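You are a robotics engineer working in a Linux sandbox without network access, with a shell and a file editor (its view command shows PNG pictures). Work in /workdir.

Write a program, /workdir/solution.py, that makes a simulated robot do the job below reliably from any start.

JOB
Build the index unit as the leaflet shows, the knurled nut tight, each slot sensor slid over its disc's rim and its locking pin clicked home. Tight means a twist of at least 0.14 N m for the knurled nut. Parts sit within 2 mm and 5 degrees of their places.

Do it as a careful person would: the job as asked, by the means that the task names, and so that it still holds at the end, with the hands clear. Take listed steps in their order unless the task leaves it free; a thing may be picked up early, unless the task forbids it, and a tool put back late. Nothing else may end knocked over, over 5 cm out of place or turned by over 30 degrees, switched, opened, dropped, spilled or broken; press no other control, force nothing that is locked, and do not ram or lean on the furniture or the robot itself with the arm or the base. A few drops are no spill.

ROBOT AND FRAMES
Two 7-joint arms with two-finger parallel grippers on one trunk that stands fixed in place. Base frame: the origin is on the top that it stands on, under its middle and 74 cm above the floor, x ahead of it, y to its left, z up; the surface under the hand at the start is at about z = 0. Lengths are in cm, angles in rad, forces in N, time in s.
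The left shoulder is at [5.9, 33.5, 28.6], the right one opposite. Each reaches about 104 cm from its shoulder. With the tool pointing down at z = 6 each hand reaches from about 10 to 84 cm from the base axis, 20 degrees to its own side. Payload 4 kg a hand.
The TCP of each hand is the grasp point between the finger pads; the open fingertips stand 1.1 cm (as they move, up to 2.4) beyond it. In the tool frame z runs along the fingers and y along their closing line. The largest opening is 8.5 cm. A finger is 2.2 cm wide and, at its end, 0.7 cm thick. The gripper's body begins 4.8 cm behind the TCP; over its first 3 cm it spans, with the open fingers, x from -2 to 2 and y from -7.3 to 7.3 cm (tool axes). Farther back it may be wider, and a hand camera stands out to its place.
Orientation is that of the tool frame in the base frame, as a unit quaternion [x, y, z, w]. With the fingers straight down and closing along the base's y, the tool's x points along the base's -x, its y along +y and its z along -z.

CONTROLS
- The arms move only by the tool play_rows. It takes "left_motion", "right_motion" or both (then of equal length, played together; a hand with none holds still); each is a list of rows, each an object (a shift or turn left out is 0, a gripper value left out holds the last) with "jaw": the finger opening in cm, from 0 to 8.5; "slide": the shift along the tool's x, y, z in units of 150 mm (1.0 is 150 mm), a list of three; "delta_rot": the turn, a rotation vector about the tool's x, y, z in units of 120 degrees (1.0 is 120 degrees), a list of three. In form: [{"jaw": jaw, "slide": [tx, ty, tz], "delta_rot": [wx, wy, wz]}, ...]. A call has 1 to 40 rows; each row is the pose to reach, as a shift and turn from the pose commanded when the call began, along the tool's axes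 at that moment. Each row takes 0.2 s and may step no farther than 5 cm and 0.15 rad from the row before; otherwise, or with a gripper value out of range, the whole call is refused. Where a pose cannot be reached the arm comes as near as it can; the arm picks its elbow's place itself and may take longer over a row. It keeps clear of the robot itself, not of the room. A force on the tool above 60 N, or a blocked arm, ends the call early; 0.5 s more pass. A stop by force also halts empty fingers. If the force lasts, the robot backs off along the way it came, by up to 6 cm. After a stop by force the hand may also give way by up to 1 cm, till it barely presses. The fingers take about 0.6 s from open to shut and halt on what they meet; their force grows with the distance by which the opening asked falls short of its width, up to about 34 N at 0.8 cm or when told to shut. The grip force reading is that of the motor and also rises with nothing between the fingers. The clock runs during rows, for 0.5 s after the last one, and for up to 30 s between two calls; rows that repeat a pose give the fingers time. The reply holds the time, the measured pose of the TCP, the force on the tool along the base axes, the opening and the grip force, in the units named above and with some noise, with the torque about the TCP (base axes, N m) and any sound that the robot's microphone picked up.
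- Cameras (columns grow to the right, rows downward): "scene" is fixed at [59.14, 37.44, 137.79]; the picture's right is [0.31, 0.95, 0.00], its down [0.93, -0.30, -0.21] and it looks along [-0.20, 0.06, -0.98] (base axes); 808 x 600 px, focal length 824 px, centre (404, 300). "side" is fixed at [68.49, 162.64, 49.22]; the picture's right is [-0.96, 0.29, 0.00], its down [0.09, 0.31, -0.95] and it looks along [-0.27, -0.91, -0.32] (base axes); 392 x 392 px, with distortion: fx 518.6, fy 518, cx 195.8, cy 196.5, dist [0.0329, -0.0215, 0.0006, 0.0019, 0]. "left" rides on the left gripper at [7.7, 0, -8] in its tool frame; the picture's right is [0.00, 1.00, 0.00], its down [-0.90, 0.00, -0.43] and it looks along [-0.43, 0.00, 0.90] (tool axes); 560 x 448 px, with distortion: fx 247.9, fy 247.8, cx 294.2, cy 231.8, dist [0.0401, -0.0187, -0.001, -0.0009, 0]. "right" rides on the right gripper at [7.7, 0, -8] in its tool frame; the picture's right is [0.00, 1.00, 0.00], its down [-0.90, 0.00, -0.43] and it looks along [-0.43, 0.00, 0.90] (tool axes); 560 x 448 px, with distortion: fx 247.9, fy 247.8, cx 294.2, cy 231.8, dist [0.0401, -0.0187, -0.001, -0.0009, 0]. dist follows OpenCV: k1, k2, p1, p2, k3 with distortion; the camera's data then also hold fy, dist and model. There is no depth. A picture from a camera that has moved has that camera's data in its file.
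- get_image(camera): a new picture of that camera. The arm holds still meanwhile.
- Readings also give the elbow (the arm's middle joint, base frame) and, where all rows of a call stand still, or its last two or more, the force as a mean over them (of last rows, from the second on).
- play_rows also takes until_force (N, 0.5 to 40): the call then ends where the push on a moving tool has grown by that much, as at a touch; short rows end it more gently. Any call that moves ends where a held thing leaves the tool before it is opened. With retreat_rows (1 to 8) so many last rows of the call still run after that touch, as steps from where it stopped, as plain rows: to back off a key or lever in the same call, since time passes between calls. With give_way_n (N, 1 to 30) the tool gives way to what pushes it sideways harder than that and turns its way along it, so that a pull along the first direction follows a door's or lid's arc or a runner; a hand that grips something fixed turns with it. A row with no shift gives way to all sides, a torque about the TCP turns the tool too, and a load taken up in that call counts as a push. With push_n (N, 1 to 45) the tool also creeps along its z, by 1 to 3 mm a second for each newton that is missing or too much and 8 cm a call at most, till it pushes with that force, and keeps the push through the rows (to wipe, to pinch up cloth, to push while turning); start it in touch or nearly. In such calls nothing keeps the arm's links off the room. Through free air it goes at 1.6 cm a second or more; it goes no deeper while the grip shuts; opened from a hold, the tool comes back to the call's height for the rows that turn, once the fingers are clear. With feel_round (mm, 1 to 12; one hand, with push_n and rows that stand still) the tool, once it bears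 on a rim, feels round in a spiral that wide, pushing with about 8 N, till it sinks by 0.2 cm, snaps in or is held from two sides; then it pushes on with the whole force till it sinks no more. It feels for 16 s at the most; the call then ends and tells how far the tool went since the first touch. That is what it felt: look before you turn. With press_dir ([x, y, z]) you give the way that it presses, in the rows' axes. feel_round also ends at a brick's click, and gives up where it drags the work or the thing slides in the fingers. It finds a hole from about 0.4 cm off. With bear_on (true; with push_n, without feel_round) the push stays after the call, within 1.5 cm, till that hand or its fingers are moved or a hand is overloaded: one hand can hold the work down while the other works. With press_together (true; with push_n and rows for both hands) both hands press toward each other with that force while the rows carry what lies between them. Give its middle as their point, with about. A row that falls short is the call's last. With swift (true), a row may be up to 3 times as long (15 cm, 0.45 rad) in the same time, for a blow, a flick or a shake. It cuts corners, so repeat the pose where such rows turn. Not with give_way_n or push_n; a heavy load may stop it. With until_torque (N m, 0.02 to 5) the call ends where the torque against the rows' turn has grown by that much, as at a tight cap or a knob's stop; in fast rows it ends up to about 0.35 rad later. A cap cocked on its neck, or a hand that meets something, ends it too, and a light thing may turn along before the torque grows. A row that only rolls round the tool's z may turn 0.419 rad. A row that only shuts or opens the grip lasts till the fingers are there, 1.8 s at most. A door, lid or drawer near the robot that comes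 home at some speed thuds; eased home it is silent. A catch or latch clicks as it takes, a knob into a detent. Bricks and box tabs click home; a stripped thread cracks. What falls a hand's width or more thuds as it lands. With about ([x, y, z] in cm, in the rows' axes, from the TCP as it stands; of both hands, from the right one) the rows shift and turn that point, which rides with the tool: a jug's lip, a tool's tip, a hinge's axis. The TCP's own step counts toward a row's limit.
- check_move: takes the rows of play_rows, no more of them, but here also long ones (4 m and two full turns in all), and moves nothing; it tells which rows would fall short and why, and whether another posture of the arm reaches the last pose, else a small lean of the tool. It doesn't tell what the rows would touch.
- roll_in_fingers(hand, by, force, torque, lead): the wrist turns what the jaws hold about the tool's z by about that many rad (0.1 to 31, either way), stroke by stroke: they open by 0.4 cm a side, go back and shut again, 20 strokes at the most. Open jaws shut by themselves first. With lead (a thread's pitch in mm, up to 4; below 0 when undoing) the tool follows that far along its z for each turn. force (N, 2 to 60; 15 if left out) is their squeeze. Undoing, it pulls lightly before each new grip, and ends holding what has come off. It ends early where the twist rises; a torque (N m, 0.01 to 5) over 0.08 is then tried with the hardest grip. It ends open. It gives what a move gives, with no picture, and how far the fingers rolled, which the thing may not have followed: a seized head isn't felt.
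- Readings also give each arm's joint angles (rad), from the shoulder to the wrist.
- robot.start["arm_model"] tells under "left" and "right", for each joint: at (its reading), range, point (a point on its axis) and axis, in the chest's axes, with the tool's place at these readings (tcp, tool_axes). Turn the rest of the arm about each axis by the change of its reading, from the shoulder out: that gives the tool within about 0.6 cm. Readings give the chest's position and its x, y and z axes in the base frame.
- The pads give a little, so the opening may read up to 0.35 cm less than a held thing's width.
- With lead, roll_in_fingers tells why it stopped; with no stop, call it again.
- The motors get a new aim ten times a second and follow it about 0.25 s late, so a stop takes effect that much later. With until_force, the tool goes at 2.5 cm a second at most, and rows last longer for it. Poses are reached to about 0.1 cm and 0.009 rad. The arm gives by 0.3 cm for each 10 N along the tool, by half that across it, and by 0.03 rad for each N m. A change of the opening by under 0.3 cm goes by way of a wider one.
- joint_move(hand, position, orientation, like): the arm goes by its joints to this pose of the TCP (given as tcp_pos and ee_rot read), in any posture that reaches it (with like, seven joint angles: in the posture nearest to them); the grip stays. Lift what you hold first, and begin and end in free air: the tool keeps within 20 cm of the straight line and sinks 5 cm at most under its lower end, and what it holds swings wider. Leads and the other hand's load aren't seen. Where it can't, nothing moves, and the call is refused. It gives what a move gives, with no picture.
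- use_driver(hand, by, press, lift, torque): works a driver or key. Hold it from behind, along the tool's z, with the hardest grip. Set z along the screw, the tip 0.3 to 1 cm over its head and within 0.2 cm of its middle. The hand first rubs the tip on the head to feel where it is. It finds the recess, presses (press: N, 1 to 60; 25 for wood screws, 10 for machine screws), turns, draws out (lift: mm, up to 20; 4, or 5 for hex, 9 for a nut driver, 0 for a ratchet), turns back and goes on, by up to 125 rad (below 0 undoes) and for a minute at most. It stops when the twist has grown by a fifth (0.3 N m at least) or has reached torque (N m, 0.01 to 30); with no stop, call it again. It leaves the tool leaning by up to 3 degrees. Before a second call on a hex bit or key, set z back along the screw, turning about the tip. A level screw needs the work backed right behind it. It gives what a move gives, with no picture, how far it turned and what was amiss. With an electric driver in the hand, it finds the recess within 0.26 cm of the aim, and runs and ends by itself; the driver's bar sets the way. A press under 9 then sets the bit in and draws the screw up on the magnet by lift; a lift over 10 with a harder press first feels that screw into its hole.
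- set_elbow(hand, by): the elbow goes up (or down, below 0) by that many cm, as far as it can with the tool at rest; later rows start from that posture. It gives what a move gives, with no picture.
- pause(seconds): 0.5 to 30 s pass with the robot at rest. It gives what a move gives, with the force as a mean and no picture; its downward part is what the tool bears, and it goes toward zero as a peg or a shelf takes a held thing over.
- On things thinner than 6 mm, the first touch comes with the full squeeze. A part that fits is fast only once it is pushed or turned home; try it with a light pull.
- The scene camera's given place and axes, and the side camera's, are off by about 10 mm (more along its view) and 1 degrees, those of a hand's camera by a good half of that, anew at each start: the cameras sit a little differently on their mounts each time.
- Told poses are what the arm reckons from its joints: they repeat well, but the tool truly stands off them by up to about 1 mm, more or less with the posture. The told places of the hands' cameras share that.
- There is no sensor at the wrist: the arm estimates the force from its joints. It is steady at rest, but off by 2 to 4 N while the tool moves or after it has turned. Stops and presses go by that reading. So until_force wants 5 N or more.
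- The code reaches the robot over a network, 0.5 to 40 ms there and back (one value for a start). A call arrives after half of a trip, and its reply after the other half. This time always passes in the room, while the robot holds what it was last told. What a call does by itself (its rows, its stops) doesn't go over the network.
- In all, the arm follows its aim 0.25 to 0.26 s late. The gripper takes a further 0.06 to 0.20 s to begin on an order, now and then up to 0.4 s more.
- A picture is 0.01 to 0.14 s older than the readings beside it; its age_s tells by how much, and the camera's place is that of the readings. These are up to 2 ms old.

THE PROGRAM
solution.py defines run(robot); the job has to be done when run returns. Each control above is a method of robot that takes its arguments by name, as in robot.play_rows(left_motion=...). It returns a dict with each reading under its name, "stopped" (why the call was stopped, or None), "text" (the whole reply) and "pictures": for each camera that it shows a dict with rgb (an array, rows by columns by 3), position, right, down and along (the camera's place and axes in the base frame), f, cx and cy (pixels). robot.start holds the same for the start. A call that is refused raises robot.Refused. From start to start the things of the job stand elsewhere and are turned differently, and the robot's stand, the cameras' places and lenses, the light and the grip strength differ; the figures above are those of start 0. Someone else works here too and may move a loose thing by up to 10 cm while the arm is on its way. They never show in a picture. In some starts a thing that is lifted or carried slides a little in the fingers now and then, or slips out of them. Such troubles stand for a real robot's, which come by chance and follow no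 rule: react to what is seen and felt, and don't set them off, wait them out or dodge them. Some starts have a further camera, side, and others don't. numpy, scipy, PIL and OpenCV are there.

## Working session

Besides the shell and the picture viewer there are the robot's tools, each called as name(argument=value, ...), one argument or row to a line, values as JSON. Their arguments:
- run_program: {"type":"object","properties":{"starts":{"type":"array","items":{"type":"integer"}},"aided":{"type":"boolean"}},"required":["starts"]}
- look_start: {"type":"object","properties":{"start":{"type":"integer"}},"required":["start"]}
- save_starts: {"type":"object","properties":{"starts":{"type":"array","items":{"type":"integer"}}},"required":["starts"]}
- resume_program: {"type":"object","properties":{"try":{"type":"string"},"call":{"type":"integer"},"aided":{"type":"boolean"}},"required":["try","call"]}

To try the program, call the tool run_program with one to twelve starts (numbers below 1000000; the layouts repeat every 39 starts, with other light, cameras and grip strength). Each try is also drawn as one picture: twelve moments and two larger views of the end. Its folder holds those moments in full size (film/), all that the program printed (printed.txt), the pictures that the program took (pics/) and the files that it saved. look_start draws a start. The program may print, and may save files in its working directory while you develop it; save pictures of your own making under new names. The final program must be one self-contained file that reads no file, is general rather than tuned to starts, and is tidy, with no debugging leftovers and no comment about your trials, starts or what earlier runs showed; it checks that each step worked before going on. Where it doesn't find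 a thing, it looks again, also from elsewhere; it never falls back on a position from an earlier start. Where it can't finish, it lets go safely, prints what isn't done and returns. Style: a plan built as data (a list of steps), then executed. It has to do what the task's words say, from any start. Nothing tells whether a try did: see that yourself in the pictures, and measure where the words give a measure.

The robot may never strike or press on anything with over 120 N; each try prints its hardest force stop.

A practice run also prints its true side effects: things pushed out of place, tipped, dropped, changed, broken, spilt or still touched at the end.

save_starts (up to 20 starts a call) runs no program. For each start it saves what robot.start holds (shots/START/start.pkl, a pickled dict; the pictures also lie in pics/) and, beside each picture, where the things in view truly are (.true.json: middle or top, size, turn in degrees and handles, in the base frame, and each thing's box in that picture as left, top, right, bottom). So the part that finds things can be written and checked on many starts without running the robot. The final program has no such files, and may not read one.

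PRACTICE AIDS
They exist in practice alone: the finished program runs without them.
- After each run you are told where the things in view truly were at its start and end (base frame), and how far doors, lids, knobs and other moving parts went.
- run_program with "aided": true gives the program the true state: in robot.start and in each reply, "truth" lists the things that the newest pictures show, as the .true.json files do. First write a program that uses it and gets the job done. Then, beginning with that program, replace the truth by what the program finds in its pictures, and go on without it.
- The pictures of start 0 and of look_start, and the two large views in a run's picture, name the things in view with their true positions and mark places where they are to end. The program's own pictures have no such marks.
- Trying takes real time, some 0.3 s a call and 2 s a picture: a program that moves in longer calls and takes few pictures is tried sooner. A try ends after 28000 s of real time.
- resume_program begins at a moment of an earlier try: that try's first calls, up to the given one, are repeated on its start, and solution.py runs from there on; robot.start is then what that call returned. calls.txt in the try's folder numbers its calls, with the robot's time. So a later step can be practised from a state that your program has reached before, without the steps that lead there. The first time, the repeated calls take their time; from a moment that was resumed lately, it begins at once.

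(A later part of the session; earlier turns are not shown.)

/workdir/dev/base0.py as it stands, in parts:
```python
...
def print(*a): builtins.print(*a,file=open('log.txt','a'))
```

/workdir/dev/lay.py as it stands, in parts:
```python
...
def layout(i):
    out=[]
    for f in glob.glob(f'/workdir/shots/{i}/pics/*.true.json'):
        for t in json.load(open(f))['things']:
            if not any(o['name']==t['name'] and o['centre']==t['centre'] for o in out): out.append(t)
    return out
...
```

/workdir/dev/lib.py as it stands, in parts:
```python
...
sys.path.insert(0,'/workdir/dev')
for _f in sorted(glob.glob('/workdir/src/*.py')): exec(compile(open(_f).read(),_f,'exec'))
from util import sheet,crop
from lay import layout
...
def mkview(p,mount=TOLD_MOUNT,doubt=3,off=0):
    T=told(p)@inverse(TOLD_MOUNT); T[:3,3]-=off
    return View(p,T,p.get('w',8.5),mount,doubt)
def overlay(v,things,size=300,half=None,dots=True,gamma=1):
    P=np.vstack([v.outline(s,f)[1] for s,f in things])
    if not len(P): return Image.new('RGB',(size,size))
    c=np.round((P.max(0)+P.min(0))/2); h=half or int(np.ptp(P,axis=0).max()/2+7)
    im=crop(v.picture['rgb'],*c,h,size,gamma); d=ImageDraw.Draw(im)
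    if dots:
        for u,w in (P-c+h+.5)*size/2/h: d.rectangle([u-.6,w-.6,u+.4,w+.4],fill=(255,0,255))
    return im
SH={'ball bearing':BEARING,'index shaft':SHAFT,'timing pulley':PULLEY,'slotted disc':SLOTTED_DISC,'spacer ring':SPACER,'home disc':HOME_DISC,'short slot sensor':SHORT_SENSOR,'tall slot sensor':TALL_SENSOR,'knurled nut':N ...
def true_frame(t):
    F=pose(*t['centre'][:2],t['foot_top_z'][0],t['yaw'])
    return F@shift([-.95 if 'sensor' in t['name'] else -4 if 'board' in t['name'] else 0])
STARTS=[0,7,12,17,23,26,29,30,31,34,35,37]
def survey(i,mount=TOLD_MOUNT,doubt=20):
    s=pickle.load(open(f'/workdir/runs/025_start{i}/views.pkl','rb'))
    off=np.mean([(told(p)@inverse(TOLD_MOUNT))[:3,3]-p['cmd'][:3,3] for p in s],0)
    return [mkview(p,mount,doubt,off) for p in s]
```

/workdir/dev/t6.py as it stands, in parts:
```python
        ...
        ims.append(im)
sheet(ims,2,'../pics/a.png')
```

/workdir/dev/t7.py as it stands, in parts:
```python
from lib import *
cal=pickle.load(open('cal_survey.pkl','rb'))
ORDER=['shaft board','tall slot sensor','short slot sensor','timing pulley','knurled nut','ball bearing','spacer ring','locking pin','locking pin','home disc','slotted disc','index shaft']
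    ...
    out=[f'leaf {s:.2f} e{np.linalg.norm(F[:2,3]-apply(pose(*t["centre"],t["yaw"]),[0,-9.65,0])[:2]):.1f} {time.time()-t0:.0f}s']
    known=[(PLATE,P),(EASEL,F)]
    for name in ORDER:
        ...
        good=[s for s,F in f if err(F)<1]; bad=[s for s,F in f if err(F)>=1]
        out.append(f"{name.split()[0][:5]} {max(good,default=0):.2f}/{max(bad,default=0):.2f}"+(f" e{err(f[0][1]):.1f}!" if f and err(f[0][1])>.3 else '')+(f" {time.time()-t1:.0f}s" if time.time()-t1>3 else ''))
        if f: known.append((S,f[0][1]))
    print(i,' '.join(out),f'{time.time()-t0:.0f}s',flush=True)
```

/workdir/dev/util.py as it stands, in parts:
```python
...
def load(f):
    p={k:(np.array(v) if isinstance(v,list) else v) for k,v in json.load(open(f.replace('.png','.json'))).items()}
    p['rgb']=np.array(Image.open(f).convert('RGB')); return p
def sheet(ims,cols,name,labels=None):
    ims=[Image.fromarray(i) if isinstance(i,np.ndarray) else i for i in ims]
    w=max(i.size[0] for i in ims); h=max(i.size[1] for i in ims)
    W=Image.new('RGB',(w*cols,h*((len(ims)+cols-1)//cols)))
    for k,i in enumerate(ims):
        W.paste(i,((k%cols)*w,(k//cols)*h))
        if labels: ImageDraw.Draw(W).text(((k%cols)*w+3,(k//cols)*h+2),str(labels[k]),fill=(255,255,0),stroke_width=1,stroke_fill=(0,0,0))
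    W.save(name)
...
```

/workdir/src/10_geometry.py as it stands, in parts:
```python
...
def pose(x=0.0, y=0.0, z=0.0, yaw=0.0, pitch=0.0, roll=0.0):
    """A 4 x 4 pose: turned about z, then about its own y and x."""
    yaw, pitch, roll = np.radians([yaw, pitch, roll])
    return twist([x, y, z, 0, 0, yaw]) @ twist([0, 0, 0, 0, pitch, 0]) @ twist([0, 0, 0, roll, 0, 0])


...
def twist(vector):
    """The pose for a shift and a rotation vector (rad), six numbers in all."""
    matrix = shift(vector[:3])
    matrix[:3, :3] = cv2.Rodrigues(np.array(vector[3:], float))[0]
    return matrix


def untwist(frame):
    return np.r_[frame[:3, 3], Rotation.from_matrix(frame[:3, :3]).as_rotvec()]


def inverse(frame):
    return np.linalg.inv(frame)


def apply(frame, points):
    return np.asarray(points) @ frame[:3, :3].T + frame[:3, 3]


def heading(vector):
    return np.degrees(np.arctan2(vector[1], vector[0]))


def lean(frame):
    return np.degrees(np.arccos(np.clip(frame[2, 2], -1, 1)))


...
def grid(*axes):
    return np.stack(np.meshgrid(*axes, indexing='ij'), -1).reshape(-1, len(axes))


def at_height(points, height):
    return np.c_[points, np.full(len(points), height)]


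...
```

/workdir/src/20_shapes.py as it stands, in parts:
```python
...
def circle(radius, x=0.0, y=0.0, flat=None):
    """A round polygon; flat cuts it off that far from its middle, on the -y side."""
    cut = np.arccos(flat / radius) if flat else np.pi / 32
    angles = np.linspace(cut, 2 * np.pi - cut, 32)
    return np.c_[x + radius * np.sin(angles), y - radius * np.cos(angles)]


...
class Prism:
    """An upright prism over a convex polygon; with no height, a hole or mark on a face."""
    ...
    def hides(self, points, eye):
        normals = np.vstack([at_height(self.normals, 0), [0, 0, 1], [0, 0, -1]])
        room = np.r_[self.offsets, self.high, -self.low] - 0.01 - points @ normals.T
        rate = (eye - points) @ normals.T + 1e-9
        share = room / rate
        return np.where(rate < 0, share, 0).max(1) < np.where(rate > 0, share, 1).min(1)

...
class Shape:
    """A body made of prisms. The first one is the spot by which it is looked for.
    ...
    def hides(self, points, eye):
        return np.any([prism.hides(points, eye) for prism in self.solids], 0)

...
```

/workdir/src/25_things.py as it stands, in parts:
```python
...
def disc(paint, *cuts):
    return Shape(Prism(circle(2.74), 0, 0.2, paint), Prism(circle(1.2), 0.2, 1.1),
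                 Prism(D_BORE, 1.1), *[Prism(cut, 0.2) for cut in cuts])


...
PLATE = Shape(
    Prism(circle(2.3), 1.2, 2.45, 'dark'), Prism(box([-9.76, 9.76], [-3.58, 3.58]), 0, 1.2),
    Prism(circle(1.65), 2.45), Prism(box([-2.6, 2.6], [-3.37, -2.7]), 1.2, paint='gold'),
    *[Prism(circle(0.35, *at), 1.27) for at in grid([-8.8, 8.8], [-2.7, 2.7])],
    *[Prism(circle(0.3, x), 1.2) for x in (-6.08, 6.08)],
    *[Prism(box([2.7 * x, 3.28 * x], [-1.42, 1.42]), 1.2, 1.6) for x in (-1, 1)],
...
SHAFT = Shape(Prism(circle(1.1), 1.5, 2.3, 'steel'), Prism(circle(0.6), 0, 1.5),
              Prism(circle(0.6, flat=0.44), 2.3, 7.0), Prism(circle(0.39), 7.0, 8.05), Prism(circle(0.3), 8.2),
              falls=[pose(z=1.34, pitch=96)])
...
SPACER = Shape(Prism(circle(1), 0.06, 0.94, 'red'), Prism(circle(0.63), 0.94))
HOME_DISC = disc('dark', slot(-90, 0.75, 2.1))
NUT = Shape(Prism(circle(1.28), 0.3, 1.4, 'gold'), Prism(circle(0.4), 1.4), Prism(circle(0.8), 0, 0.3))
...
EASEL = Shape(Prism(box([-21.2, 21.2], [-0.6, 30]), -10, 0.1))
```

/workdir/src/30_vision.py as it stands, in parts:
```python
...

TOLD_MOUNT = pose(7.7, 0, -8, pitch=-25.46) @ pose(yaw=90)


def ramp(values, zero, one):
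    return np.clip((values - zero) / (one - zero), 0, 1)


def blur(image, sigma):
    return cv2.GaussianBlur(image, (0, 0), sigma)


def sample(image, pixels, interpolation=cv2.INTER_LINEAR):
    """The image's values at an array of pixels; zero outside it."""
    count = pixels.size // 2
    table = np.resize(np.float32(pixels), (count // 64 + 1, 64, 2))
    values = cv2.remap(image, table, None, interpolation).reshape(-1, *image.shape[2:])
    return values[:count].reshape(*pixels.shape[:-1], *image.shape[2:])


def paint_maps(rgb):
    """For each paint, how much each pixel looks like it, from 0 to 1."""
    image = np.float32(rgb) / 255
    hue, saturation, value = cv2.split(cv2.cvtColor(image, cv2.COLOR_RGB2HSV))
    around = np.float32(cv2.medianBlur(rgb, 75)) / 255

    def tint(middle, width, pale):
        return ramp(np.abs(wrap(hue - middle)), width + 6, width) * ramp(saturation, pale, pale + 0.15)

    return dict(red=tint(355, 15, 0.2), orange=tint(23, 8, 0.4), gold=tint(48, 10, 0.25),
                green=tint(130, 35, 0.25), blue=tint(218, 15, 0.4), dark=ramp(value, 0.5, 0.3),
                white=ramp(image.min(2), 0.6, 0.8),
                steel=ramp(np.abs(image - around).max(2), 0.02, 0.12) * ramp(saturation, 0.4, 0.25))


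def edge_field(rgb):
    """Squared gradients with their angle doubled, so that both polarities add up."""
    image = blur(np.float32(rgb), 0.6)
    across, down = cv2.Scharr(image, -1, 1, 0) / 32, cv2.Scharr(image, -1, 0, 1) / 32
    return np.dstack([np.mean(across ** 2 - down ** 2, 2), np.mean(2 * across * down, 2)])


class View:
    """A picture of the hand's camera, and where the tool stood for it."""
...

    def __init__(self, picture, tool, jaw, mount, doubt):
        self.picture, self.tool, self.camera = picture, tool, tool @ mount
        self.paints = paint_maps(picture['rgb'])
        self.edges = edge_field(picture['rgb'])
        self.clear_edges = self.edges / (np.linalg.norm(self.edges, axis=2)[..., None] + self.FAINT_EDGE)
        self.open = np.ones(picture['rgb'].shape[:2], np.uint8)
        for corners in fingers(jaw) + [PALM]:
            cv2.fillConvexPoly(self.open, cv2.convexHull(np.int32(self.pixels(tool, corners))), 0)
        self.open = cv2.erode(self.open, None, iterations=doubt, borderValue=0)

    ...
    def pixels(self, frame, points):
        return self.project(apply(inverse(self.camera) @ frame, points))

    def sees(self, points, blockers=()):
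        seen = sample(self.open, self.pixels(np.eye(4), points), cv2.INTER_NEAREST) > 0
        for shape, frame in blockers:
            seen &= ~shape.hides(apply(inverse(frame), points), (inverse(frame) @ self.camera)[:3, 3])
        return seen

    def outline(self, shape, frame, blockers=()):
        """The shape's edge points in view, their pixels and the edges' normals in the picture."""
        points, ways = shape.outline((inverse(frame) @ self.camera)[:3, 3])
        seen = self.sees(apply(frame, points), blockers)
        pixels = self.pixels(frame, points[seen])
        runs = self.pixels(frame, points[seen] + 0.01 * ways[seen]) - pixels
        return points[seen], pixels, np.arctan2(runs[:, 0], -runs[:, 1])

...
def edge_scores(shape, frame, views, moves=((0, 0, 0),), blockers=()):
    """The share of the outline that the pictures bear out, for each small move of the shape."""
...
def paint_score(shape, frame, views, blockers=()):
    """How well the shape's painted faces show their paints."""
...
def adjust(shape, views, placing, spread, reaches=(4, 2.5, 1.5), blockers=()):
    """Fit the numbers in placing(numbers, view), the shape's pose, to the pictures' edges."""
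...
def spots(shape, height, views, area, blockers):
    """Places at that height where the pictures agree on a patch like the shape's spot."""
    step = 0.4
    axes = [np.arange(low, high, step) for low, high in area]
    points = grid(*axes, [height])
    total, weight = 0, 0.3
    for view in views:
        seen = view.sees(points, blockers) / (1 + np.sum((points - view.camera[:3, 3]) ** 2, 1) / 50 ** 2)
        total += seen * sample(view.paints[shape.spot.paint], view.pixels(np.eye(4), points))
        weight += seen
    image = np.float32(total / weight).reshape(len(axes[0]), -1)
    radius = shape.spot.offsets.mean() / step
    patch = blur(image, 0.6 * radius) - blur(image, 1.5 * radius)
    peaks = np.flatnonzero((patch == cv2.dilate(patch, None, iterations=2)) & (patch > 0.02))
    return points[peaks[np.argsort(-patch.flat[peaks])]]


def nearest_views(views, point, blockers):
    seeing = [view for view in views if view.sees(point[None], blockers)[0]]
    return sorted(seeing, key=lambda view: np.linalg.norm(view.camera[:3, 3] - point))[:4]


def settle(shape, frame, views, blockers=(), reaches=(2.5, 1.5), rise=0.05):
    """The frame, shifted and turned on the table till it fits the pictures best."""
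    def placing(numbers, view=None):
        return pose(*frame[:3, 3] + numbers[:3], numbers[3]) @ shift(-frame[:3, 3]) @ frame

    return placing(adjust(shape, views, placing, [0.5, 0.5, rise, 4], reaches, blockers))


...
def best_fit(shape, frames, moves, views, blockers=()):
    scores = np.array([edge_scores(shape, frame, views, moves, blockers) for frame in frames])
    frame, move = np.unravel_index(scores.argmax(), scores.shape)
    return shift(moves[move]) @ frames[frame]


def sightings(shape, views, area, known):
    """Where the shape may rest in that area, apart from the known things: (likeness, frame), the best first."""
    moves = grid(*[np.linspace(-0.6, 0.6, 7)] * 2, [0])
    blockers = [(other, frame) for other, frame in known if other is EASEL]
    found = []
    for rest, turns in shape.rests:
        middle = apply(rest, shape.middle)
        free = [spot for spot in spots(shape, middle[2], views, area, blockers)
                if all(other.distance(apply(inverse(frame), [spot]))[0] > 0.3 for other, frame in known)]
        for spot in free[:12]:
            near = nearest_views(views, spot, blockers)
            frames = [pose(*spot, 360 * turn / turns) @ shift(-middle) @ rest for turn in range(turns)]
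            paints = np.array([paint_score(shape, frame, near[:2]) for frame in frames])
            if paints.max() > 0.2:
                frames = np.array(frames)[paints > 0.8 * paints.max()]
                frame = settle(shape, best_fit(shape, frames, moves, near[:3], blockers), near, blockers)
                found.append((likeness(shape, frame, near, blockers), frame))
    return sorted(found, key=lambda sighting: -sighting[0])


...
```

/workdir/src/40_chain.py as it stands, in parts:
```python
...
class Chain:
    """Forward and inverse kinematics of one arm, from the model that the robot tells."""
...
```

```bash
cd /workdir && cat >> src/30_vision.py <<'EOF'


def calibrate(views, plate):
    """From pictures of the plate: the camera's true place on the hand, and the plate's frame."""
    spread = np.array([0.6, 0.6, 1, 0.01, 0.01, 0.01, 2, 2, 0.1, 3])
    moves = grid(*[np.linspace(-2.5, 2.5, 25)] * 2, [0])
    marks = grid([-8, 8], [-3, 3], [1.2])
    fits = {}
    for view in views:
        if view.sees(apply(plate, marks)).sum() >= 3:
            frames = [plate @ pose(z=z, yaw=yaw) for z, yaw in grid([-1, 0, 1], [-2, 0, 2])]
            frame = settle(PLATE, best_fit(PLATE, frames, moves, [view]), [view], rise=1)
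            if edge_scores(PLATE, frame, [view])[0] > 0.5:
                fits[view] = view.pixels(frame, marks)

    def placing(numbers, view):
        return view.camera @ inverse(view.tool @ TOLD_MOUNT @ twist(numbers[:6])) @ plate @ pose(*numbers[6:])

    def misfits(numbers):
        errors = [view.pixels(placing(numbers, view), marks) - pixels for view, pixels in fits.items()]
        return np.r_[np.ravel(errors) * 2, numbers / spread]

    rough = least_squares(misfits, 0 * spread, x_scale=spread, loss='soft_l1').x
    fine = rough + adjust(PLATE, fits, lambda numbers, view: placing(rough + numbers, view), spread / 3, (2.5, 1.5))
    return TOLD_MOUNT @ twist(fine[:6]), plate @ pose(*fine[6:])
EOF
cat > dev/t5.py <<'EOF'
from lib import *
out={}
for i in STARTS:
    V=survey(i); t=time.time(); f=sightings(PLATE,V,[(-8,80),(-8,85)],[]); t1=time.time()-t
    M,P=calibrate(V,f[0][1]); V=survey(i,M)
    print(i,np.array([s for s,_ in f]),round(t1,1),round(time.time()-t,1),untwist(inverse(TOLD_MOUNT)@M),P[:3,3],round(heading(P[:,0]),1),edge_scores(PLATE,P,V)); out[i]=M,P
pickle.dump(out,open('cal_survey.pkl','wb'))
EOF
cat > dev/two.sh <<'EOF'
#!/bin/bash
export OMP_NUM_THREADS=1 OPENBLAS_NUM_THREADS=1
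cd /workdir/dev
python3 $1 0 7 12 17 23 26 > /tmp/a.txt 2>&1 & python3 $1 29 30 31 34 35 37 > /tmp/b.txt 2>&1; wait; cat /tmp/a.txt /tmp/b.txt
EOF
chmod +x dev/two.sh; cd dev; OMP_NUM_THREADS=1 python3 t5.py && ./two.sh t7.py
```

```text
0 [0.515 0.026 0.014 0.006] 1.0 2.1 [ 0.1    0.129 -0.099 -0.004 -0.003  0.001] [47.039 44.188 -0.101] -134.9 [0.641]
7 [0.345 0.035 0.024 0.   ] 1.4 3.3 [-0.028 -0.044 -1.279 -0.004 -0.003 -0.003] [28.937 26.105 -0.021] -135.1 [0.792]
12 [0.578 0.032] 0.8 2.2 [ 0.689  0.178 -0.014 -0.007  0.002  0.005] [43.121 40.255  0.16 ] -135.0 [0.78]
17 [0.452] 0.7 2.7 [-0.991  0.187  0.507 -0.003 -0.003 -0.002] [28.957 26.219  0.205] -135.0 [0.792]
23 [0.501] 0.7 2.1 [ 0.228  0.813  0.274 -0.01  -0.001 -0.   ] [43.059 40.226  0.101] -134.9 [0.775]
26 [0.525 0.043 0.026] 1.0 2.3 [-0.075 -0.404 -0.674  0.002  0.001  0.005] [36.023 33.289 -0.06 ] -135.1 [0.765]
29 [0.469 0.025] 1.1 2.5 [ 0.422  0.017  0.142 -0.007  0.012 -0.006] [36.035 33.223  0.168] -135.0 [0.786]
30 [0.221 0.043] 0.9 2.5 [-0.249  1.021 -1.195 -0.009  0.    -0.   ] [43.074 40.01  -0.045] -135.2 [0.743]
31 [0.665 0.066 0.054] 0.8 1.8 [ 0.102  0.152  0.3   -0.001  0.001  0.003] [50.247 47.141  0.213] -135.1 [0.698]
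34 [0.561 0.051 0.035] 0.9 1.9 [-0.181  0.254 -0.03  -0.001  0.008 -0.007] [49.991 47.46  -0.054] -135.3 [0.684]
35 [0.414] 0.8 2.4 [-0.128  0.142  1.468 -0.004  0.001  0.017] [35.943 33.202  0.075] -135.1 [0.759]
37 [0.737 0.054 0.015] 1.1 2.7 [-0.158 -0.113  0.242 -0.004 -0.001  0.004] [35.977 33.014  0.312] -135.4 [0.733]
0 leaf 0.56 e0.4 1s shaft 0.54/0.14 e0.4! 5s tall 0.45/0.08 e0.4! short 0.32/0.10 e0.4! timin 0.73/0.00 e0.5! knurl 0.49/0.00 e0.5! ball 0.59/0.27 e0.5! space 0.73/0.03 e0.4! locki 0.50/0.14 e0.5! locki 0.26/0.14 home 0.43/0.42 e0.6! slott 0.23/0.05 e0.4! index 0.31/0.18 e0.5! 5s 18s
7 leaf 0.55 e0.3 1s shaft 0.75/0.25 4s tall 0.55/0.06 short 0.28/0.07 timin 0.86/0.00 knurl 0.81/0.01 ball 0.81/0.35 space 0.86/0.00 locki 0.71/0.00 locki 0.62/0.00 home 0.49/0.32 slott 0.34/0.06 index 0.39/0.29 6s 18s
12 leaf 0.69 e0.2 1s shaft 0.78/0.19 5s tall 0.60/0.11 short 0.43/0.11 timin 0.86/0.00 knurl 0.78/0.04 ball 0.80/0.31 space 0.86/0.00 locki 0.69/0.06 locki 0.65/0.06 home 0.53/0.46 slott 0.28/0.03 index 0.33/0.26 5s 19s
17 leaf 0.63 e0.2 1s shaft 0.79/0.21 4s tall 0.56/0.03 short 0.44/0.05 timin 0.86/0.00 knurl 0.84/0.00 ball 0.83/0.31 space 0.85/0.00 locki 0.67/0.09 locki 0.52/0.09 home 0.54/0.14 slott 0.23/0.06 index 0.00/0.21 e45.6! 5s 16s
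23 leaf 0.65 e0.2 1s shaft 0.77/0.20 4s tall 0.60/0.06 short 0.54/0.05 timin 0.85/0.00 knurl 0.77/0.00 ball 0.84/0.36 space 0.70/0.00 locki 0.70/0.07 locki 0.67/0.04 home 0.48/0.45 slott 0.38/0.03 index 0.00/0.23 e36.3! 5s 16s
26 leaf 0.51 e0.6 1s shaft 0.71/0.32 4s tall 0.62/0.10 short 0.55/0.05 timin 0.87/0.00 knurl 0.67/0.04 ball 0.76/0.23 space 0.77/0.03 locki 0.66/0.06 locki 0.51/0.06 home 0.48/0.43 slott 0.31/0.11 index 0.43/0.24 5s 18s
29 leaf 0.64 e0.1 1s shaft 0.76/0.18 5s tall 0.50/0.02 short 0.39/0.00 timin 0.85/0.00 knurl 0.79/0.06 ball 0.82/0.33 space 0.84/0.00 locki 0.65/0.01 locki 0.64/0.01 home 0.54/0.48 slott 0.31/0.04 index 0.44/0.21 5s 17s
30 leaf 0.53 e0.3 1s shaft 0.72/0.26 5s tall 0.50/0.06 short 0.38/0.08 timin 0.86/0.00 e0.3! knurl 0.69/0.05 e0.3! ball 0.69/0.35 space 0.80/0.00 e0.4! locki 0.61/0.16 locki 0.40/0.16 e0.3! home 0.53/0.48 e0.4! slott 0.27/0.03 e0.3! index 0.27/0.19 6s 17s
31 leaf 0.69 e0.6 1s shaft 0.64/0.21 5s tall 0.50/0.08 e0.3! short 0.50/0.05 e0.3! timin 0.81/0.00 e0.3! knurl 0.76/0.00 ball 0.64/0.34 e0.4! space 0.76/0.00 e0.3! locki 0.64/0.00 locki 0.26/0.00 home 0.50/0.27 e0.3! slott 0.19/0.06 e0.3! index 0.28/0.23 e0.3! 5s 17s
34 leaf 0.68 e0.2 1s shaft 0.59/0.20 4s tall 0.57/0.01 short 0.35/0.05 e0.4! timin 0.66/0.00 knurl 0.58/0.04 ball 0.61/0.29 e0.3! space 0.72/0.02 locki 0.54/0.01 locki 0.53/0.01 home 0.49/0.39 slott 0.22/0.06 e0.3! index 0.39/0.32 5s 17s
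35 leaf 0.64 e0.2 1s shaft 0.64/0.27 4s tall 0.56/0.10 short 0.40/0.12 timin 0.84/0.00 knurl 0.71/0.00 ball 0.77/0.33 space 0.85/0.05 locki 0.65/0.08 locki 0.00/0.08 e1.7! home 0.47/0.10 slott 0.24/0.04 index 0.45/0.20 5s 17s
37 leaf 0.58 e0.1 1s shaft 0.64/0.24 e0.3! 5s tall 0.53/0.05 short 0.42/0.05 e0.4! timin 0.71/0.00 knurl 0.65/0.04 ball 0.64/0.35 space 0.77/0.03 locki 0.55/0.06 locki 0.54/0.06 e0.4! home 0.47/0.38 slott 0.27/0.04 index 0.30/0.18 5s 18s
```

```bash
cd /workdir && python3 - <<'EOF'
s=open('src/30_vision.py').read()
s=s[:s.index('def calibrate')]+'''def calibrate(views, plate):
    """From pictures of the plate: the camera's true place on the hand, and the plate's frame."""
    spread = np.array([0.6, 0.6, 1, 0.01, 0.01, 0.01, 2, 2, 0.05, 3])
    moves = grid(*[np.linspace(-2.5, 2.5, 25)] * 2, [0])
    marks = grid([-2, 2], [-2, 2], [1.2])
    views = [view for view in views if view.sees(apply(plate, marks)).all()]
    fits = {}
    for view in views:
        frame = best_fit(PLATE, [plate @ pose(z=z, yaw=yaw) for z, yaw in grid([-1, 0, 1], [-2, 0, 2])], moves, [view])
        frame = settle(PLATE, frame, [view], rise=1)
        if edge_scores(PLATE, frame, [view])[0] > 0.5:
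            fits[view] = view.pixels(frame, marks)

    def placing(numbers, view):
        return view.camera @ inverse(view.tool @ TOLD_MOUNT @ twist(numbers[:6])) @ plate @ pose(*numbers[6:])

    def misfits(numbers):
        errors = [view.pixels(placing(numbers, view), marks) - pixels for view, pixels in fits.items()]
        return np.r_[np.ravel(errors), numbers / spread]

    rough = least_squares(misfits, 0 * spread, x_scale=spread, loss='soft_l1').x
    fine = rough + adjust(PLATE, views, lambda numbers, view: placing(rough + numbers, view), spread, (3, 2, 1.5))
    return TOLD_MOUNT @ twist(fine[:6]), plate @ pose(*fine[6:])
'''
open('src/30_vision.py','w').write(s)
EOF
cd dev; OMP_NUM_THREADS=1 python3 t5.py; cat > t9.py <<'EOF'
from lib import *
cal=pickle.load(open('cal_survey.pkl','rb')); ims=[];lab=[]
for i in STARTS:
    M,P=cal[i]; V=survey(i,M,8); L=layout(i)
    t=[t for t in L if t['name']=='index shaft'][0]; F=true_frame(t)
    near=nearest_views(V,apply(F,SHAFT.middle),())
    for v in (near*4)[:4]: ims.append(overlay(v,[(SHAFT,F)],150,half=32,dots=False)); lab.append(f'{i} {edge_scores(SHAFT,F,[v])[0]:.2f} {paint_score(SHAFT,F,[v]):.2f}')
    o=[]
    for n in('home disc','slotted disc'):
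        t=[t for t in L if t['name']==n][0]; F=true_frame(t)
        near=nearest_views(V,F[:3,3],())
        o.append(np.array([np.median(sample(v.picture['rgb'].max(2),v.pixels(F,at_height(circle(2),.2))))/np.median(sample(v.picture['rgb'].max(2),v.pixels(F,at_height(circle(4),0)))) for v in near]).round(2))
    print(i,*o,[int(np.median(sample(v.picture['rgb'].max(2),v.pixels(F,at_height(circle(4),0))))) for v in near])
sheet(ims,8,'../pics/a.png',lab)
EOF
python3 t9.py
```

```text
0 [0.515 0.026 0.014 0.006] 1.0 2.6 [-0.4    0.349 -0.017 -0.003 -0.006  0.005] [46.596 43.764 -0.099] -135.1 [0.738]
7 [0.345 0.035 0.024 0.   ] 1.4 3.6 [-0.026 -0.057 -1.287 -0.004 -0.003 -0.003] [28.94  26.102 -0.015] -135.1 [0.792]
12 [0.578 0.032] 0.8 2.5 [ 0.683  0.179 -0.015 -0.007  0.002  0.005] [43.12  40.254  0.161] -135.0 [0.78]
17 [0.452] 0.7 2.9 [-0.988  0.195  0.513 -0.003 -0.003 -0.002] [28.954 26.219  0.204] -135.0 [0.792]
23 [0.501] 0.7 2.3 [ 0.233  0.808  0.27  -0.01  -0.001 -0.   ] [43.062 40.226  0.103] -134.9 [0.775]
26 [0.525 0.043 0.026] 1.1 2.9 [-0.112 -0.51  -0.654 -0.002  0.002  0.006] [36.029 33.228 -0.058] -135.1 [0.771]
29 [0.469 0.025] 1.1 2.8 [ 0.397 -0.012  0.126 -0.008  0.013 -0.006] [36.042 33.229  0.167] -135.0 [0.786]
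30 [0.221 0.043] 0.9 2.5 [-0.23   1.026 -1.206 -0.009  0.    -0.   ] [43.079 40.008 -0.035] -135.2 [0.744]
31 [0.665 0.066 0.054] 0.8 2.1 [-0.025  0.049  0.25   0.001 -0.002  0.003] [49.953 47.214  0.212] -135.2 [0.707]
34 [0.561 0.051 0.035] 0.8 2.1 [-0.423  0.632  0.089 -0.003  0.009 -0.005] [50.019 46.926 -0.052] -135.4 [0.737]
35 [0.414] 0.8 2.5 [-0.172  0.136  1.457 -0.004  0.002  0.017] [35.941 33.209  0.071] -135.0 [0.758]
37 [0.737 0.054 0.015] 1.1 3.0 [ 0.042 -0.167  0.242 -0.005 -0.004  0.004] [36.003 33.028  0.311] -135.5 [0.74]
0 [0.17 0.13] [0.52 0.43 0.39] [164, 156, 161]
7 [0.28 0.18 0.24 0.63] [0.47 1.21 0.47 0.48] [203, 208, 221, 197]
12 [0.23 0.18 0.15 0.14] [0.74 0.47 0.47 0.48] [170, 151, 160, 154]
17 [0.36 0.18 0.18 0.19] [0.6  0.94 0.43 0.42] [182, 186, 179, 191]
23 [0.29 0.21 0.2  0.25] [0.65 0.5  0.53] [162, 164, 155]
26 [0.21 0.19 0.59 0.18] [0.75 0.47 0.43 0.49] [161, 163, 170, 174]
29 [0.22 0.54 0.2  0.39] [0.48 0.94 0.5  0.48] [148, 155, 163, 144]
30 [0.19 0.17 0.21] [0.49 0.42 0.53] [175, 170, 161]
31 [0.23 0.19 0.15] [0.84 0.5  0.45] [191, 185, 191]
34 [0.31 0.19 0.18] [0.47 0.49] [183, 178]
35 [0.5  0.17 0.16] [0.6  1.04 0.8  0.46] [173, 169, 185, 178]
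37 [0.54 0.2  0.2  0.21] [0.85 0.48 0.6  0.46] [176, 163, 169, 161]
```

View /workdir/pics/a.png

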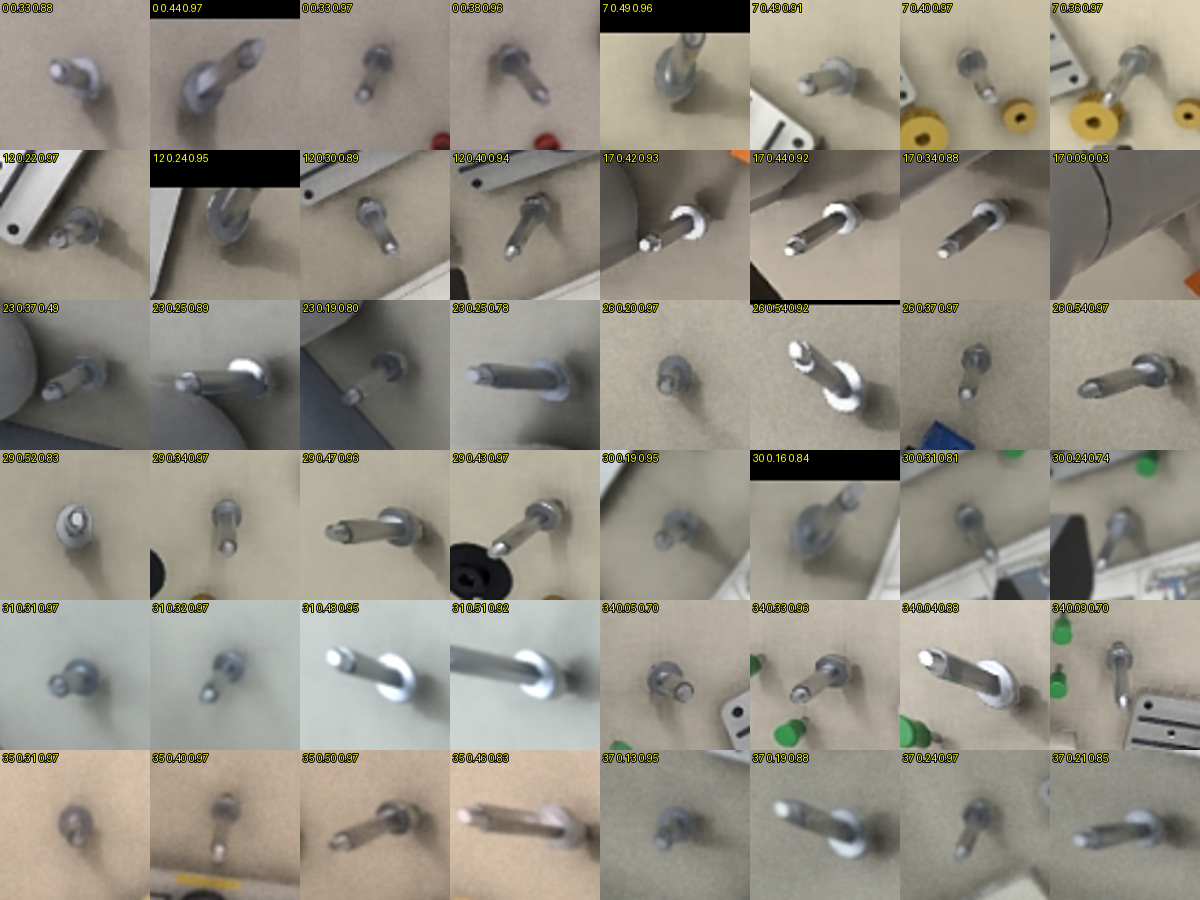

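```bash
cd /workdir && python3 - <<'EOF'
s=open('src/30_vision.py').read()
s=s.replace('''TOLD_MOUNT = pose(7.7, 0, -8, pitch=-25.46) @ pose(yaw=90)
''','''TOLD_MOUNT = pose(7.7, 0, -8, pitch=-25.46) @ pose(yaw=90)
TABLE_COLOUR = np.array([172, 166, 150])


class Camera(NamedTuple):
    """The hand camera's place on the tool, its colour gains, and a margin round the fingers (px)."""
    mount: np.ndarray = TOLD_MOUNT
    gains: np.ndarray = np.ones(3)
    margin: int = 20
''')
s=s.replace('''def paint_maps(rgb):
    """For each paint, how much each pixel looks like it, from 0 to 1."""
    image = np.float32(rgb) / 255
    hue, saturation, value = cv2.split(cv2.cvtColor(image, cv2.COLOR_RGB2HSV))
    around = np.float32(cv2.medianBlur(rgb, 75)) / 255
''','''def paint_maps(image):
    """For each paint, how much each pixel looks like it, from 0 to 1."""
    hue, saturation, value = cv2.split(cv2.cvtColor(image, cv2.COLOR_RGB2HSV))
    around = cv2.medianBlur(cv2.convertScaleAbs(image), 75)
''')
s=s.replace('''dark=ramp(value, 0.5, 0.3),
                white=ramp(image.min(2), 0.6, 0.8),
                steel=ramp(np.abs(image - around).max(2), 0.02, 0.12) * ramp(saturation, 0.4, 0.25))''','''dark=ramp(value, 130, 80),
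                black=ramp(value, 70, 45),
                steel=ramp(np.abs(image - around).max(2), 5, 30) * ramp(saturation, 0.4, 0.25) * ramp(value, 35, 55))''')
s=s.replace('''def edge_field(rgb):''','def edge_field(image):').replace("blur(np.float32(rgb), 0.6)","blur(image, 0.6)")
s=s.replace('''jaw, mount, doubt):
        self.picture, self.tool, self.camera = picture, tool, tool @ mount
        self.paints = paint_maps(picture['rgb'])
        self.edges = edge_field(picture['rgb'])
''','''jaw, camera):
        self.picture, self.tool, self.jaw, self.camera = picture, tool, jaw, tool @ camera.mount
        image = np.float32(picture['rgb'] * camera.gains)
        self.paints = paint_maps(image)
        self.edges = edge_field(image)
''').replace("iterations=doubt, borderValue=0","iterations=camera.margin")
s=s.replace("if other is EASEL]","if other in (EASEL, ARM_BASE, TRUNK)]")
s=s.replace("    return TOLD_MOUNT @ twist(fine[:6]), plate @ pose(*fine[6:])","""    table = apply(plate, at_height(circle(11), 0))
    colours = [sample(view.picture['rgb'], view.pixels(np.eye(4), table))[view.sees(table)] for view in views]
    gains = TABLE_COLOUR / np.median(np.vstack(colours), 0)
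    return Camera(TOLD_MOUNT @ twist(fine[:6]), gains, 3), plate @ pose(*fine[6:])""")
open('src/30_vision.py','w').write(s)
s=open('src/25_things.py').read()
s=s.replace("disc('dark'","disc('black'").replace("Prism(circle(0.39), 7.0, 8.05)","Prism(circle(0.39), 7.0, 8.05, 'steel')")
s+='''ARM_BASE = Shape(Prism(circle(5.2), -1, 34))
TRUNK = Shape(Prism(circle(6.5, 4), -1, 10), Prism(box([-9, 9], [-4, 4]), 9, 14), Prism(circle(3), 10, 80))
'''
open('src/25_things.py','w').write(s)
s=open('src/10_geometry.py').read()
s="from typing import NamedTuple\n\n"+s
open('src/10_geometry.py','w').write(s)
s=open('dev/lib.py').read()
s=s.replace("return View(p,T,p.get('w',8.5),mount,doubt)","return View(p,T,p.get('w',8.5),mount._replace(margin=doubt) if isinstance(mount,tuple) else Camera(mount,margin=doubt))")
s=s.replace("for _f in","import __main__\nfor _f in").replace("from util import","__main__.Camera=Camera\nfrom util import")
open('dev/lib.py','w').write(s)
s=open('dev/t7.py').read()
s=s.replace("known=[(PLATE,P),(EASEL,F)]","known=[(PLATE,P),(EASEL,F),(ARM_BASE,pose(5.9,33.3)),(ARM_BASE,pose(5.9,-33.3)),(TRUNK,pose())]")
s=s.replace("        if f: known","        if 'index' in name: out.append(str([(round(float(s),2),*map(int,F[:2,3]),int(lean(F))) for s,F in f[:4]]))\n        if f: known").replace('+(f" {time.time()-t1:.0f}s" if time.time()-t1>3 else \'\')','').replace(">.3 else",">.45 else")
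open('dev/t7.py','w').write(s)
EOF
cd dev; OMP_NUM_THREADS=1 python3 t5.py >/dev/null; ./two.sh t7.py; cat > t10.py <<'EOF'
from lib import *
cal=pickle.load(open('cal_survey.pkl','rb')); ims=[]
for i in (7,30):
    M,P=cal[i]; V=survey(i,M,8); st=pickle.load(open(f'../shots/{i}/start.pkl','rb')); c=Chain(st,'left'); print(c.shoulder,st['chest position'])
    for v in (V[3],V[4],V[6]):
        im=v.picture['rgb'].copy()
        for S,F in [(ARM_BASE,pose(*c.shoulder[:2])),(TRUNK,pose())]:
            for p in v.outline(S,F)[1]: cv2.circle(im,tuple(np.int32(p)),1,(255,0,255),-1)
        ims.append(im)
sheet(ims,3,'../pics/a.png')
EOF
python3 t10.py
```

```text
0 leaf 0.55 e0.2 1s shaft 0.77/0.27 tall 0.58/0.10 short 0.49/0.00 timin 0.83/0.00 knurl 0.69/0.00 ball 0.63/0.32 space 0.81/0.03 locki 0.67/0.08 locki 0.64/0.05 home 0.44/0.12 slott 0.29/0.06 index 0.35/0.18 [(0.35, 37, 58, 0), (0.18, 0, 23, 96), (0.15, -7, 25, 96), (0.14, 64, 41, 0)] 36s
7 leaf 0.54 e0.3 1s shaft 0.75/0.32 tall 0.55/0.02 short 0.41/0.09 timin 0.86/0.00 knurl 0.81/0.01 ball 0.81/0.35 space 0.86/0.00 locki 0.71/0.00 locki 0.62/0.00 home 0.40/0.09 slott 0.34/0.06 index 0.34/0.26 [(0.34, 40, 34, 0), (0.26, 40, 18, 96), (0.25, 38, 16, 96), (0.24, 46, 23, 96)] 33s
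12 leaf 0.63 e0.1 1s shaft 0.78/0.36 tall 0.60/0.06 short 0.48/0.06 timin 0.86/0.00 knurl 0.80/0.04 ball 0.80/0.31 space 0.86/0.00 locki 0.70/0.06 locki 0.65/0.06 home 0.53/0.09 slott 0.28/0.03 index 0.00/0.26 e9.7! [(0.26, 47, 23, 0), (0.2, 45, 21, 0), (0.17, 50, 27, 0), (0.16, 64, 44, 0)] 33s
17 leaf 0.63 e0.2 1s shaft 0.79/0.21 tall 0.56/0.04 short 0.44/0.13 timin 0.86/0.00 knurl 0.84/0.00 ball 0.83/0.31 space 0.85/0.00 locki 0.68/0.09 locki 0.52/0.09 home 0.50/0.08 slott 0.37/0.06 index 0.00/0.20 e60.1! [(0.2, 65, 14, 96), (0.14, 53, 25, 0), (0.13, 59, 21, 0), (0.12, 43, 18, 0)] 33s
23 leaf 0.59 e0.2 1s shaft 0.77/0.37 tall 0.60/0.06 short 0.54/0.04 timin 0.85/0.00 knurl 0.77/0.00 ball 0.84/0.30 space 0.73/0.00 locki 0.70/0.07 locki 0.67/0.07 home 0.46/0.10 slott 0.38/0.04 index 0.00/0.21 e36.2! [(0.21, 48, 24, 0), (0.2, 33, 69, 96), (0.18, 38, 10, 0), (0.15, 41, 13, 0)] 31s
26 leaf 0.53 e0.5 1s shaft 0.76/0.37 tall 0.63/0.08 short 0.55/0.05 timin 0.87/0.00 knurl 0.68/0.01 ball 0.76/0.27 space 0.78/0.00 locki 0.67/0.07 locki 0.51/0.07 home 0.45/0.09 slott 0.33/0.10 index 0.42/0.26 [(0.42, 24, 41, 0), (0.26, 38, 17, 96), (0.25, 52, 32, 0), (0.23, 53, 33, 96)] 34s
29 leaf 0.62 e0.1 1s shaft 0.75/0.34 tall 0.50/0.04 short 0.43/0.00 timin 0.85/0.00 knurl 0.79/0.03 ball 0.82/0.33 space 0.84/0.00 locki 0.65/0.06 locki 0.64/0.06 home 0.41/0.10 slott 0.31/0.05 index 0.44/0.18 [(0.44, 27, 48, 0), (0.18, 64, 38, 0), (0.17, 36, 11, 0), (0.16, 48, 24, 0)] 37s
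30 leaf 0.53 e0.3 1s shaft 0.73/0.46 tall 0.50/0.07 short 0.38/0.06 timin 0.86/0.00 knurl 0.69/0.05 ball 0.69/0.35 space 0.80/0.05 locki 0.61/0.16 locki 0.40/0.16 home 0.49/0.10 slott 0.27/0.04 index 0.24/0.18 [(0.24, 45, 30, 0), (0.18, 35, 12, 0), (0.18, 11, 26, 96), (0.16, -3, 19, 96)] 34s
31 leaf 0.68 e0.3 1s shaft 0.62/0.32 tall 0.56/0.05 short 0.48/0.11 timin 0.82/0.00 knurl 0.78/0.00 ball 0.67/0.32 space 0.79/0.00 locki 0.66/0.18 locki 0.10/0.18 e1.9! home 0.50/0.12 slott 0.23/0.06 index 0.36/0.18 [(0.36, 18, 40, 0), (0.18, -3, 21, 96), (0.17, -2, 21, 96), (0.14, 54, 33, 0)] 32s
34 leaf 0.62 e0.7 1s shaft 0.68/0.23 tall 0.62/0.00 short 0.49/0.05 timin 0.84/0.00 e0.6! knurl 0.68/0.04 ball 0.63/0.34 space 0.83/0.02 e0.5! locki 0.62/0.07 locki 0.60/0.07 home 0.49/0.12 e0.5! slott 0.33/0.06 e0.6! index 0.37/0.15 e0.5! [(0.37, 36, 43, 0), (0.15, 75, 50, 0), (0.15, 50, 27, 0), (0.14, 47, 24, 0)] 32s
35 leaf 0.64 e0.2 1s shaft 0.65/0.43 tall 0.56/0.09 short 0.40/0.12 timin 0.84/0.00 knurl 0.71/0.03 ball 0.77/0.33 space 0.85/0.07 locki 0.65/0.08 locki 0.00/0.08 e1.7! home 0.39/0.09 slott 0.26/0.05 index 0.42/0.16 [(0.42, 29, 40, 0), (0.16, 42, 16, 0), (0.16, 10, 26, 96), (0.15, 64, 34, 0)] 33s
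37 leaf 0.58 e0.1 1s shaft 0.67/0.31 tall 0.53/0.05 short 0.43/0.05 timin 0.71/0.00 knurl 0.66/0.03 ball 0.64/0.33 space 0.78/0.04 locki 0.58/0.05 locki 0.55/0.05 home 0.41/0.11 slott 0.28/0.03 index 0.28/0.14 [(0.28, 22, 25, 0), (0.14, 48, 25, 0), (0.12, 64, 38, 0), (0.09, 46, 23, 0)] 34s
[ 5.977 33.002 28.59 ] [-0.01, 0.0, 28.59]
[ 6.01 33.   28.59] [0.01, 0.0, 28.59]Traceback (most recent call last):
  File "/workdir/dev/t5.py", line 6, in <module>
    print(i,np.array([s for s,_ in f]),round(t1,1),round(time.time()-t,1),untwist(inverse(TOLD_MOUNT)@M),P[:3,3],round(heading(P[:,0]),1),edge_scores(PLATE,P,V)); out[i]=M,P
                                                                                  ~~~~~~~~~~~~~~~~~~~^~
ValueError: setting an array element with a sequence. The requested array has an inhomogeneous shape after 1 dimensions. The detected shape was (3,) + inhomogeneous part.
```

```bash
cd /workdir && python3 - <<'EOF'
s=open('src/30_vision.py').read()
s=s.replace("def paint_maps(image):","def paint_maps(image, scale):").replace("from 0 to 1.\"\"\"","from 0 to 1; scale is in px per cm.\"\"\"")
s=s.replace("    around = cv2.medianBlur(cv2.convertScaleAbs(image), 75)\n","""    coarse = cv2.resize(image, None, fx=1 / scale, fy=1 / scale, interpolation=cv2.INTER_AREA)
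    around = cv2.resize(cv2.medianBlur(cv2.convertScaleAbs(coarse), 11), image.shape[1::-1])
""")
s=s.replace("paint_maps(image)\n","paint_maps(image, picture['f'] / max(self.camera[2, 3], 10))\n")
s=s.replace("""    radius = shape.spot.offsets.mean() / step
    patch = blur(image, 0.6 * radius) - blur(image, 1.5 * radius)
""","""    sigma = 0.75 * shape.spot.offsets.mean() / step
    xx, xy, yy = [cv2.Sobel(blur(image, sigma), -1, 2 - down, down) for down in range(3)]
    patch = -(xx + yy + np.hypot(xx - yy, 2 * xy)) * sigma ** 2 / 4
""").replace("patch > 0.02","patch > 0.04")
s=s.replace("""        for shape, frame in blockers:
            seen &= ~shape.hides(apply(inverse(frame), points), (inverse(frame) @ self.camera)[:3, 3])
""","""        for shape, frame in blockers:
            seen[seen] = ~shape.hides(apply(inverse(frame), points[seen]), (inverse(frame) @ self.camera)[:3, 3])
""")
open('src/30_vision.py','w').write(s)
s=open('src/25_things.py').read()
s=s.replace("circle(5.2)","circle(5.4)[::4]").replace("circle(6.5, 4)","circle(6.5, 4)[::4]").replace("circle(3)","circle(3)[::4]")
open('src/25_things.py','w').write(s)
EOF
cd dev; sed -i 's/@M),P/@M.mount),M.gains,P/' t5.py; OMP_NUM_THREADS=1 python3 t5.py >/dev/null;  ./two.sh t7.py
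```

```text
0 leaf 0.57 e0.2 1s shaft 0.75/0.17 tall 0.60/0.06 short 0.50/0.00 timin 0.85/0.00 knurl 0.77/0.00 ball 0.65/0.32 space 0.82/0.02 locki 0.71/0.08 locki 0.67/0.05 home 0.42/0.10 slott 0.30/0.08 index 0.37/0.24 [(0.37, 37, 58, 0), (0.24, 52, -7, 96), (0.21, 48, 83, 96), (0.16, -6, 17, 96)] 17s
7 leaf 0.54 e0.3 1s shaft 0.76/0.27 tall 0.54/0.04 short 0.46/0.10 timin 0.87/0.00 knurl 0.81/0.01 ball 0.80/0.37 space 0.86/0.00 locki 0.71/0.02 locki 0.61/0.02 home 0.00/0.08 e42.3! slott 0.34/0.15 index 0.34/0.13 [(0.34, 41, 34, 0), (0.13, 8, -4, 96), (0.1, 45, 23, 0), (0.1, 78, 64, 96)] 20s
12 leaf 0.67 e0.2 1s shaft 0.78/0.20 tall 0.61/0.10 short 0.43/0.00 timin 0.86/0.00 knurl 0.81/0.00 ball 0.80/0.31 space 0.87/0.00 locki 0.71/0.05 locki 0.66/0.05 home 0.53/0.07 slott 0.28/0.08 index 0.00/0.20 e45.6! [(0.2, 44, 80, 96), (0.17, 11, 27, 96), (0.13, 1, 33, 96), (0.13, 0, 31, 0)] 17s
17 leaf 0.64 e0.2 1s shaft 0.79/0.21 tall 0.56/0.00 short 0.46/0.05 timin 0.88/0.00 knurl 0.85/0.00 ball 0.85/0.33 space 0.86/0.00 locki 0.70/0.09 locki 0.54/0.09 home 0.49/0.08 slott 0.23/0.07 index 0.00/0.17 e46.9! [(0.17, 31, 66, 96), (0.15, 35, 37, 96), (0.11, 7, 20, 96), (0.09, 4, 7, 0)] 18s
23 leaf 0.60 e0.2 1s shaft 0.77/0.19 tall 0.62/0.06 short 0.52/0.03 timin 0.86/0.00 knurl 0.79/0.00 ball 0.85/0.31 space 0.74/0.04 locki 0.71/0.04 locki 0.67/0.04 home 0.49/0.09 slott 0.38/0.08 index 0.00/0.17 e57.6! [(0.17, 44, 80, 96), (0.1, -8, 22, 96), (0.09, 30, 1, 96), (0.08, 15, 25, 96)] 16s
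26 leaf 0.52 e0.6 1s shaft 0.75/0.30 tall 0.63/0.01 short 0.54/0.03 timin 0.87/0.02 knurl 0.66/0.05 ball 0.75/0.24 space 0.76/0.00 locki 0.66/0.07 locki 0.51/0.07 home 0.44/0.10 slott 0.32/0.09 index 0.40/0.24 [(0.4, 24, 41, 0), (0.24, 37, 72, 96), (0.16, 52, 32, 0), (0.12, 33, 37, 96)] 16s
29 leaf 0.65 e0.2 1s shaft 0.74/0.21 tall 0.52/0.05 short 0.43/0.00 timin 0.85/0.00 knurl 0.80/0.00 ball 0.83/0.34 space 0.84/0.00 locki 0.65/0.01 locki 0.65/0.01 home 0.40/0.08 slott 0.31/0.04 index 0.44/0.22 [(0.44, 27, 48, 0), (0.22, 38, 73, 96), (0.13, 22, -2, 96), (0.12, 64, 39, 0)] 18s
30 leaf 0.24 e9.9 1s shaft 0.00/0.22 e11.2! tall 0.07/0.19 e1.0! short 0.00/0.07 e1.3! timin 0.33/0.04 knurl 0.14/0.16 e43.2! ball 0.24/0.15 space 0.33/0.00 locki 0.10/0.00 e0.9! locki 0.06/0.00 home 0.19/0.19 e0.9! slott 0.08/0.08 index 0.09/0.15 e65.4! [(0.15, -7, -5, 96), (0.13, 43, 78, 96), (0.12, 1, 30, 96), (0.12, -6, 23, 96)] 17s
31 leaf 0.56 e1.2 1s shaft 0.50/0.23 e0.5! tall 0.48/0.08 e0.6! short 0.43/0.06 e0.6! timin 0.75/0.00 e0.7! knurl 0.72/0.00 e0.5! ball 0.67/0.35 e0.6! space 0.74/0.00 e0.6! locki 0.53/0.09 e0.5! locki 0.00/0.09 e2.2! home 0.37/0.13 e0.6! slott 0.16/0.07 e0.7! index 0.26/0.18 [(0.26, 18, 39, 0), (0.18, 28, 12, 96), (0.18, 75, 83, 96), (0.17, 40, 18, 0)] 18s
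34 leaf 0.62 e0.7 1s shaft 0.68/0.16 tall 0.62/0.00 short 0.49/0.04 timin 0.84/0.00 e0.6! knurl 0.68/0.00 ball 0.64/0.33 space 0.83/0.00 e0.5! locki 0.62/0.05 locki 0.60/0.05 home 0.49/0.12 e0.5! slott 0.33/0.05 e0.6! index 0.36/0.16 e0.5! [(0.36, 36, 43, 0), (0.16, 0, 31, 0), (0.15, 36, 10, 96), (0.14, 10, 26, 96)] 17s
35 leaf 0.62 e0.1 1s shaft 0.68/0.14 tall 0.55/0.06 short 0.43/0.09 timin 0.78/0.00 knurl 0.80/0.00 ball 0.77/0.32 space 0.85/0.06 locki 0.65/0.03 locki 0.22/0.03 home 0.40/0.09 slott 0.27/0.06 index 0.42/0.21 [(0.42, 29, 40, 0), (0.21, 37, 72, 96), (0.15, 22, -2, 96), (0.14, 28, 41, 96)] 17s
37 leaf 0.61 e0.2 1s shaft 0.64/0.25 tall 0.55/0.04 short 0.43/0.05 timin 0.77/0.00 knurl 0.67/0.07 ball 0.68/0.34 space 0.79/0.02 locki 0.56/0.05 locki 0.56/0.05 home 0.41/0.10 slott 0.28/0.06 index 0.29/0.23 [(0.29, 22, 25, 0), (0.23, 38, 73, 96), (0.16, 30, 34, 96), (0.12, 64, 38, 0)] 18s
```

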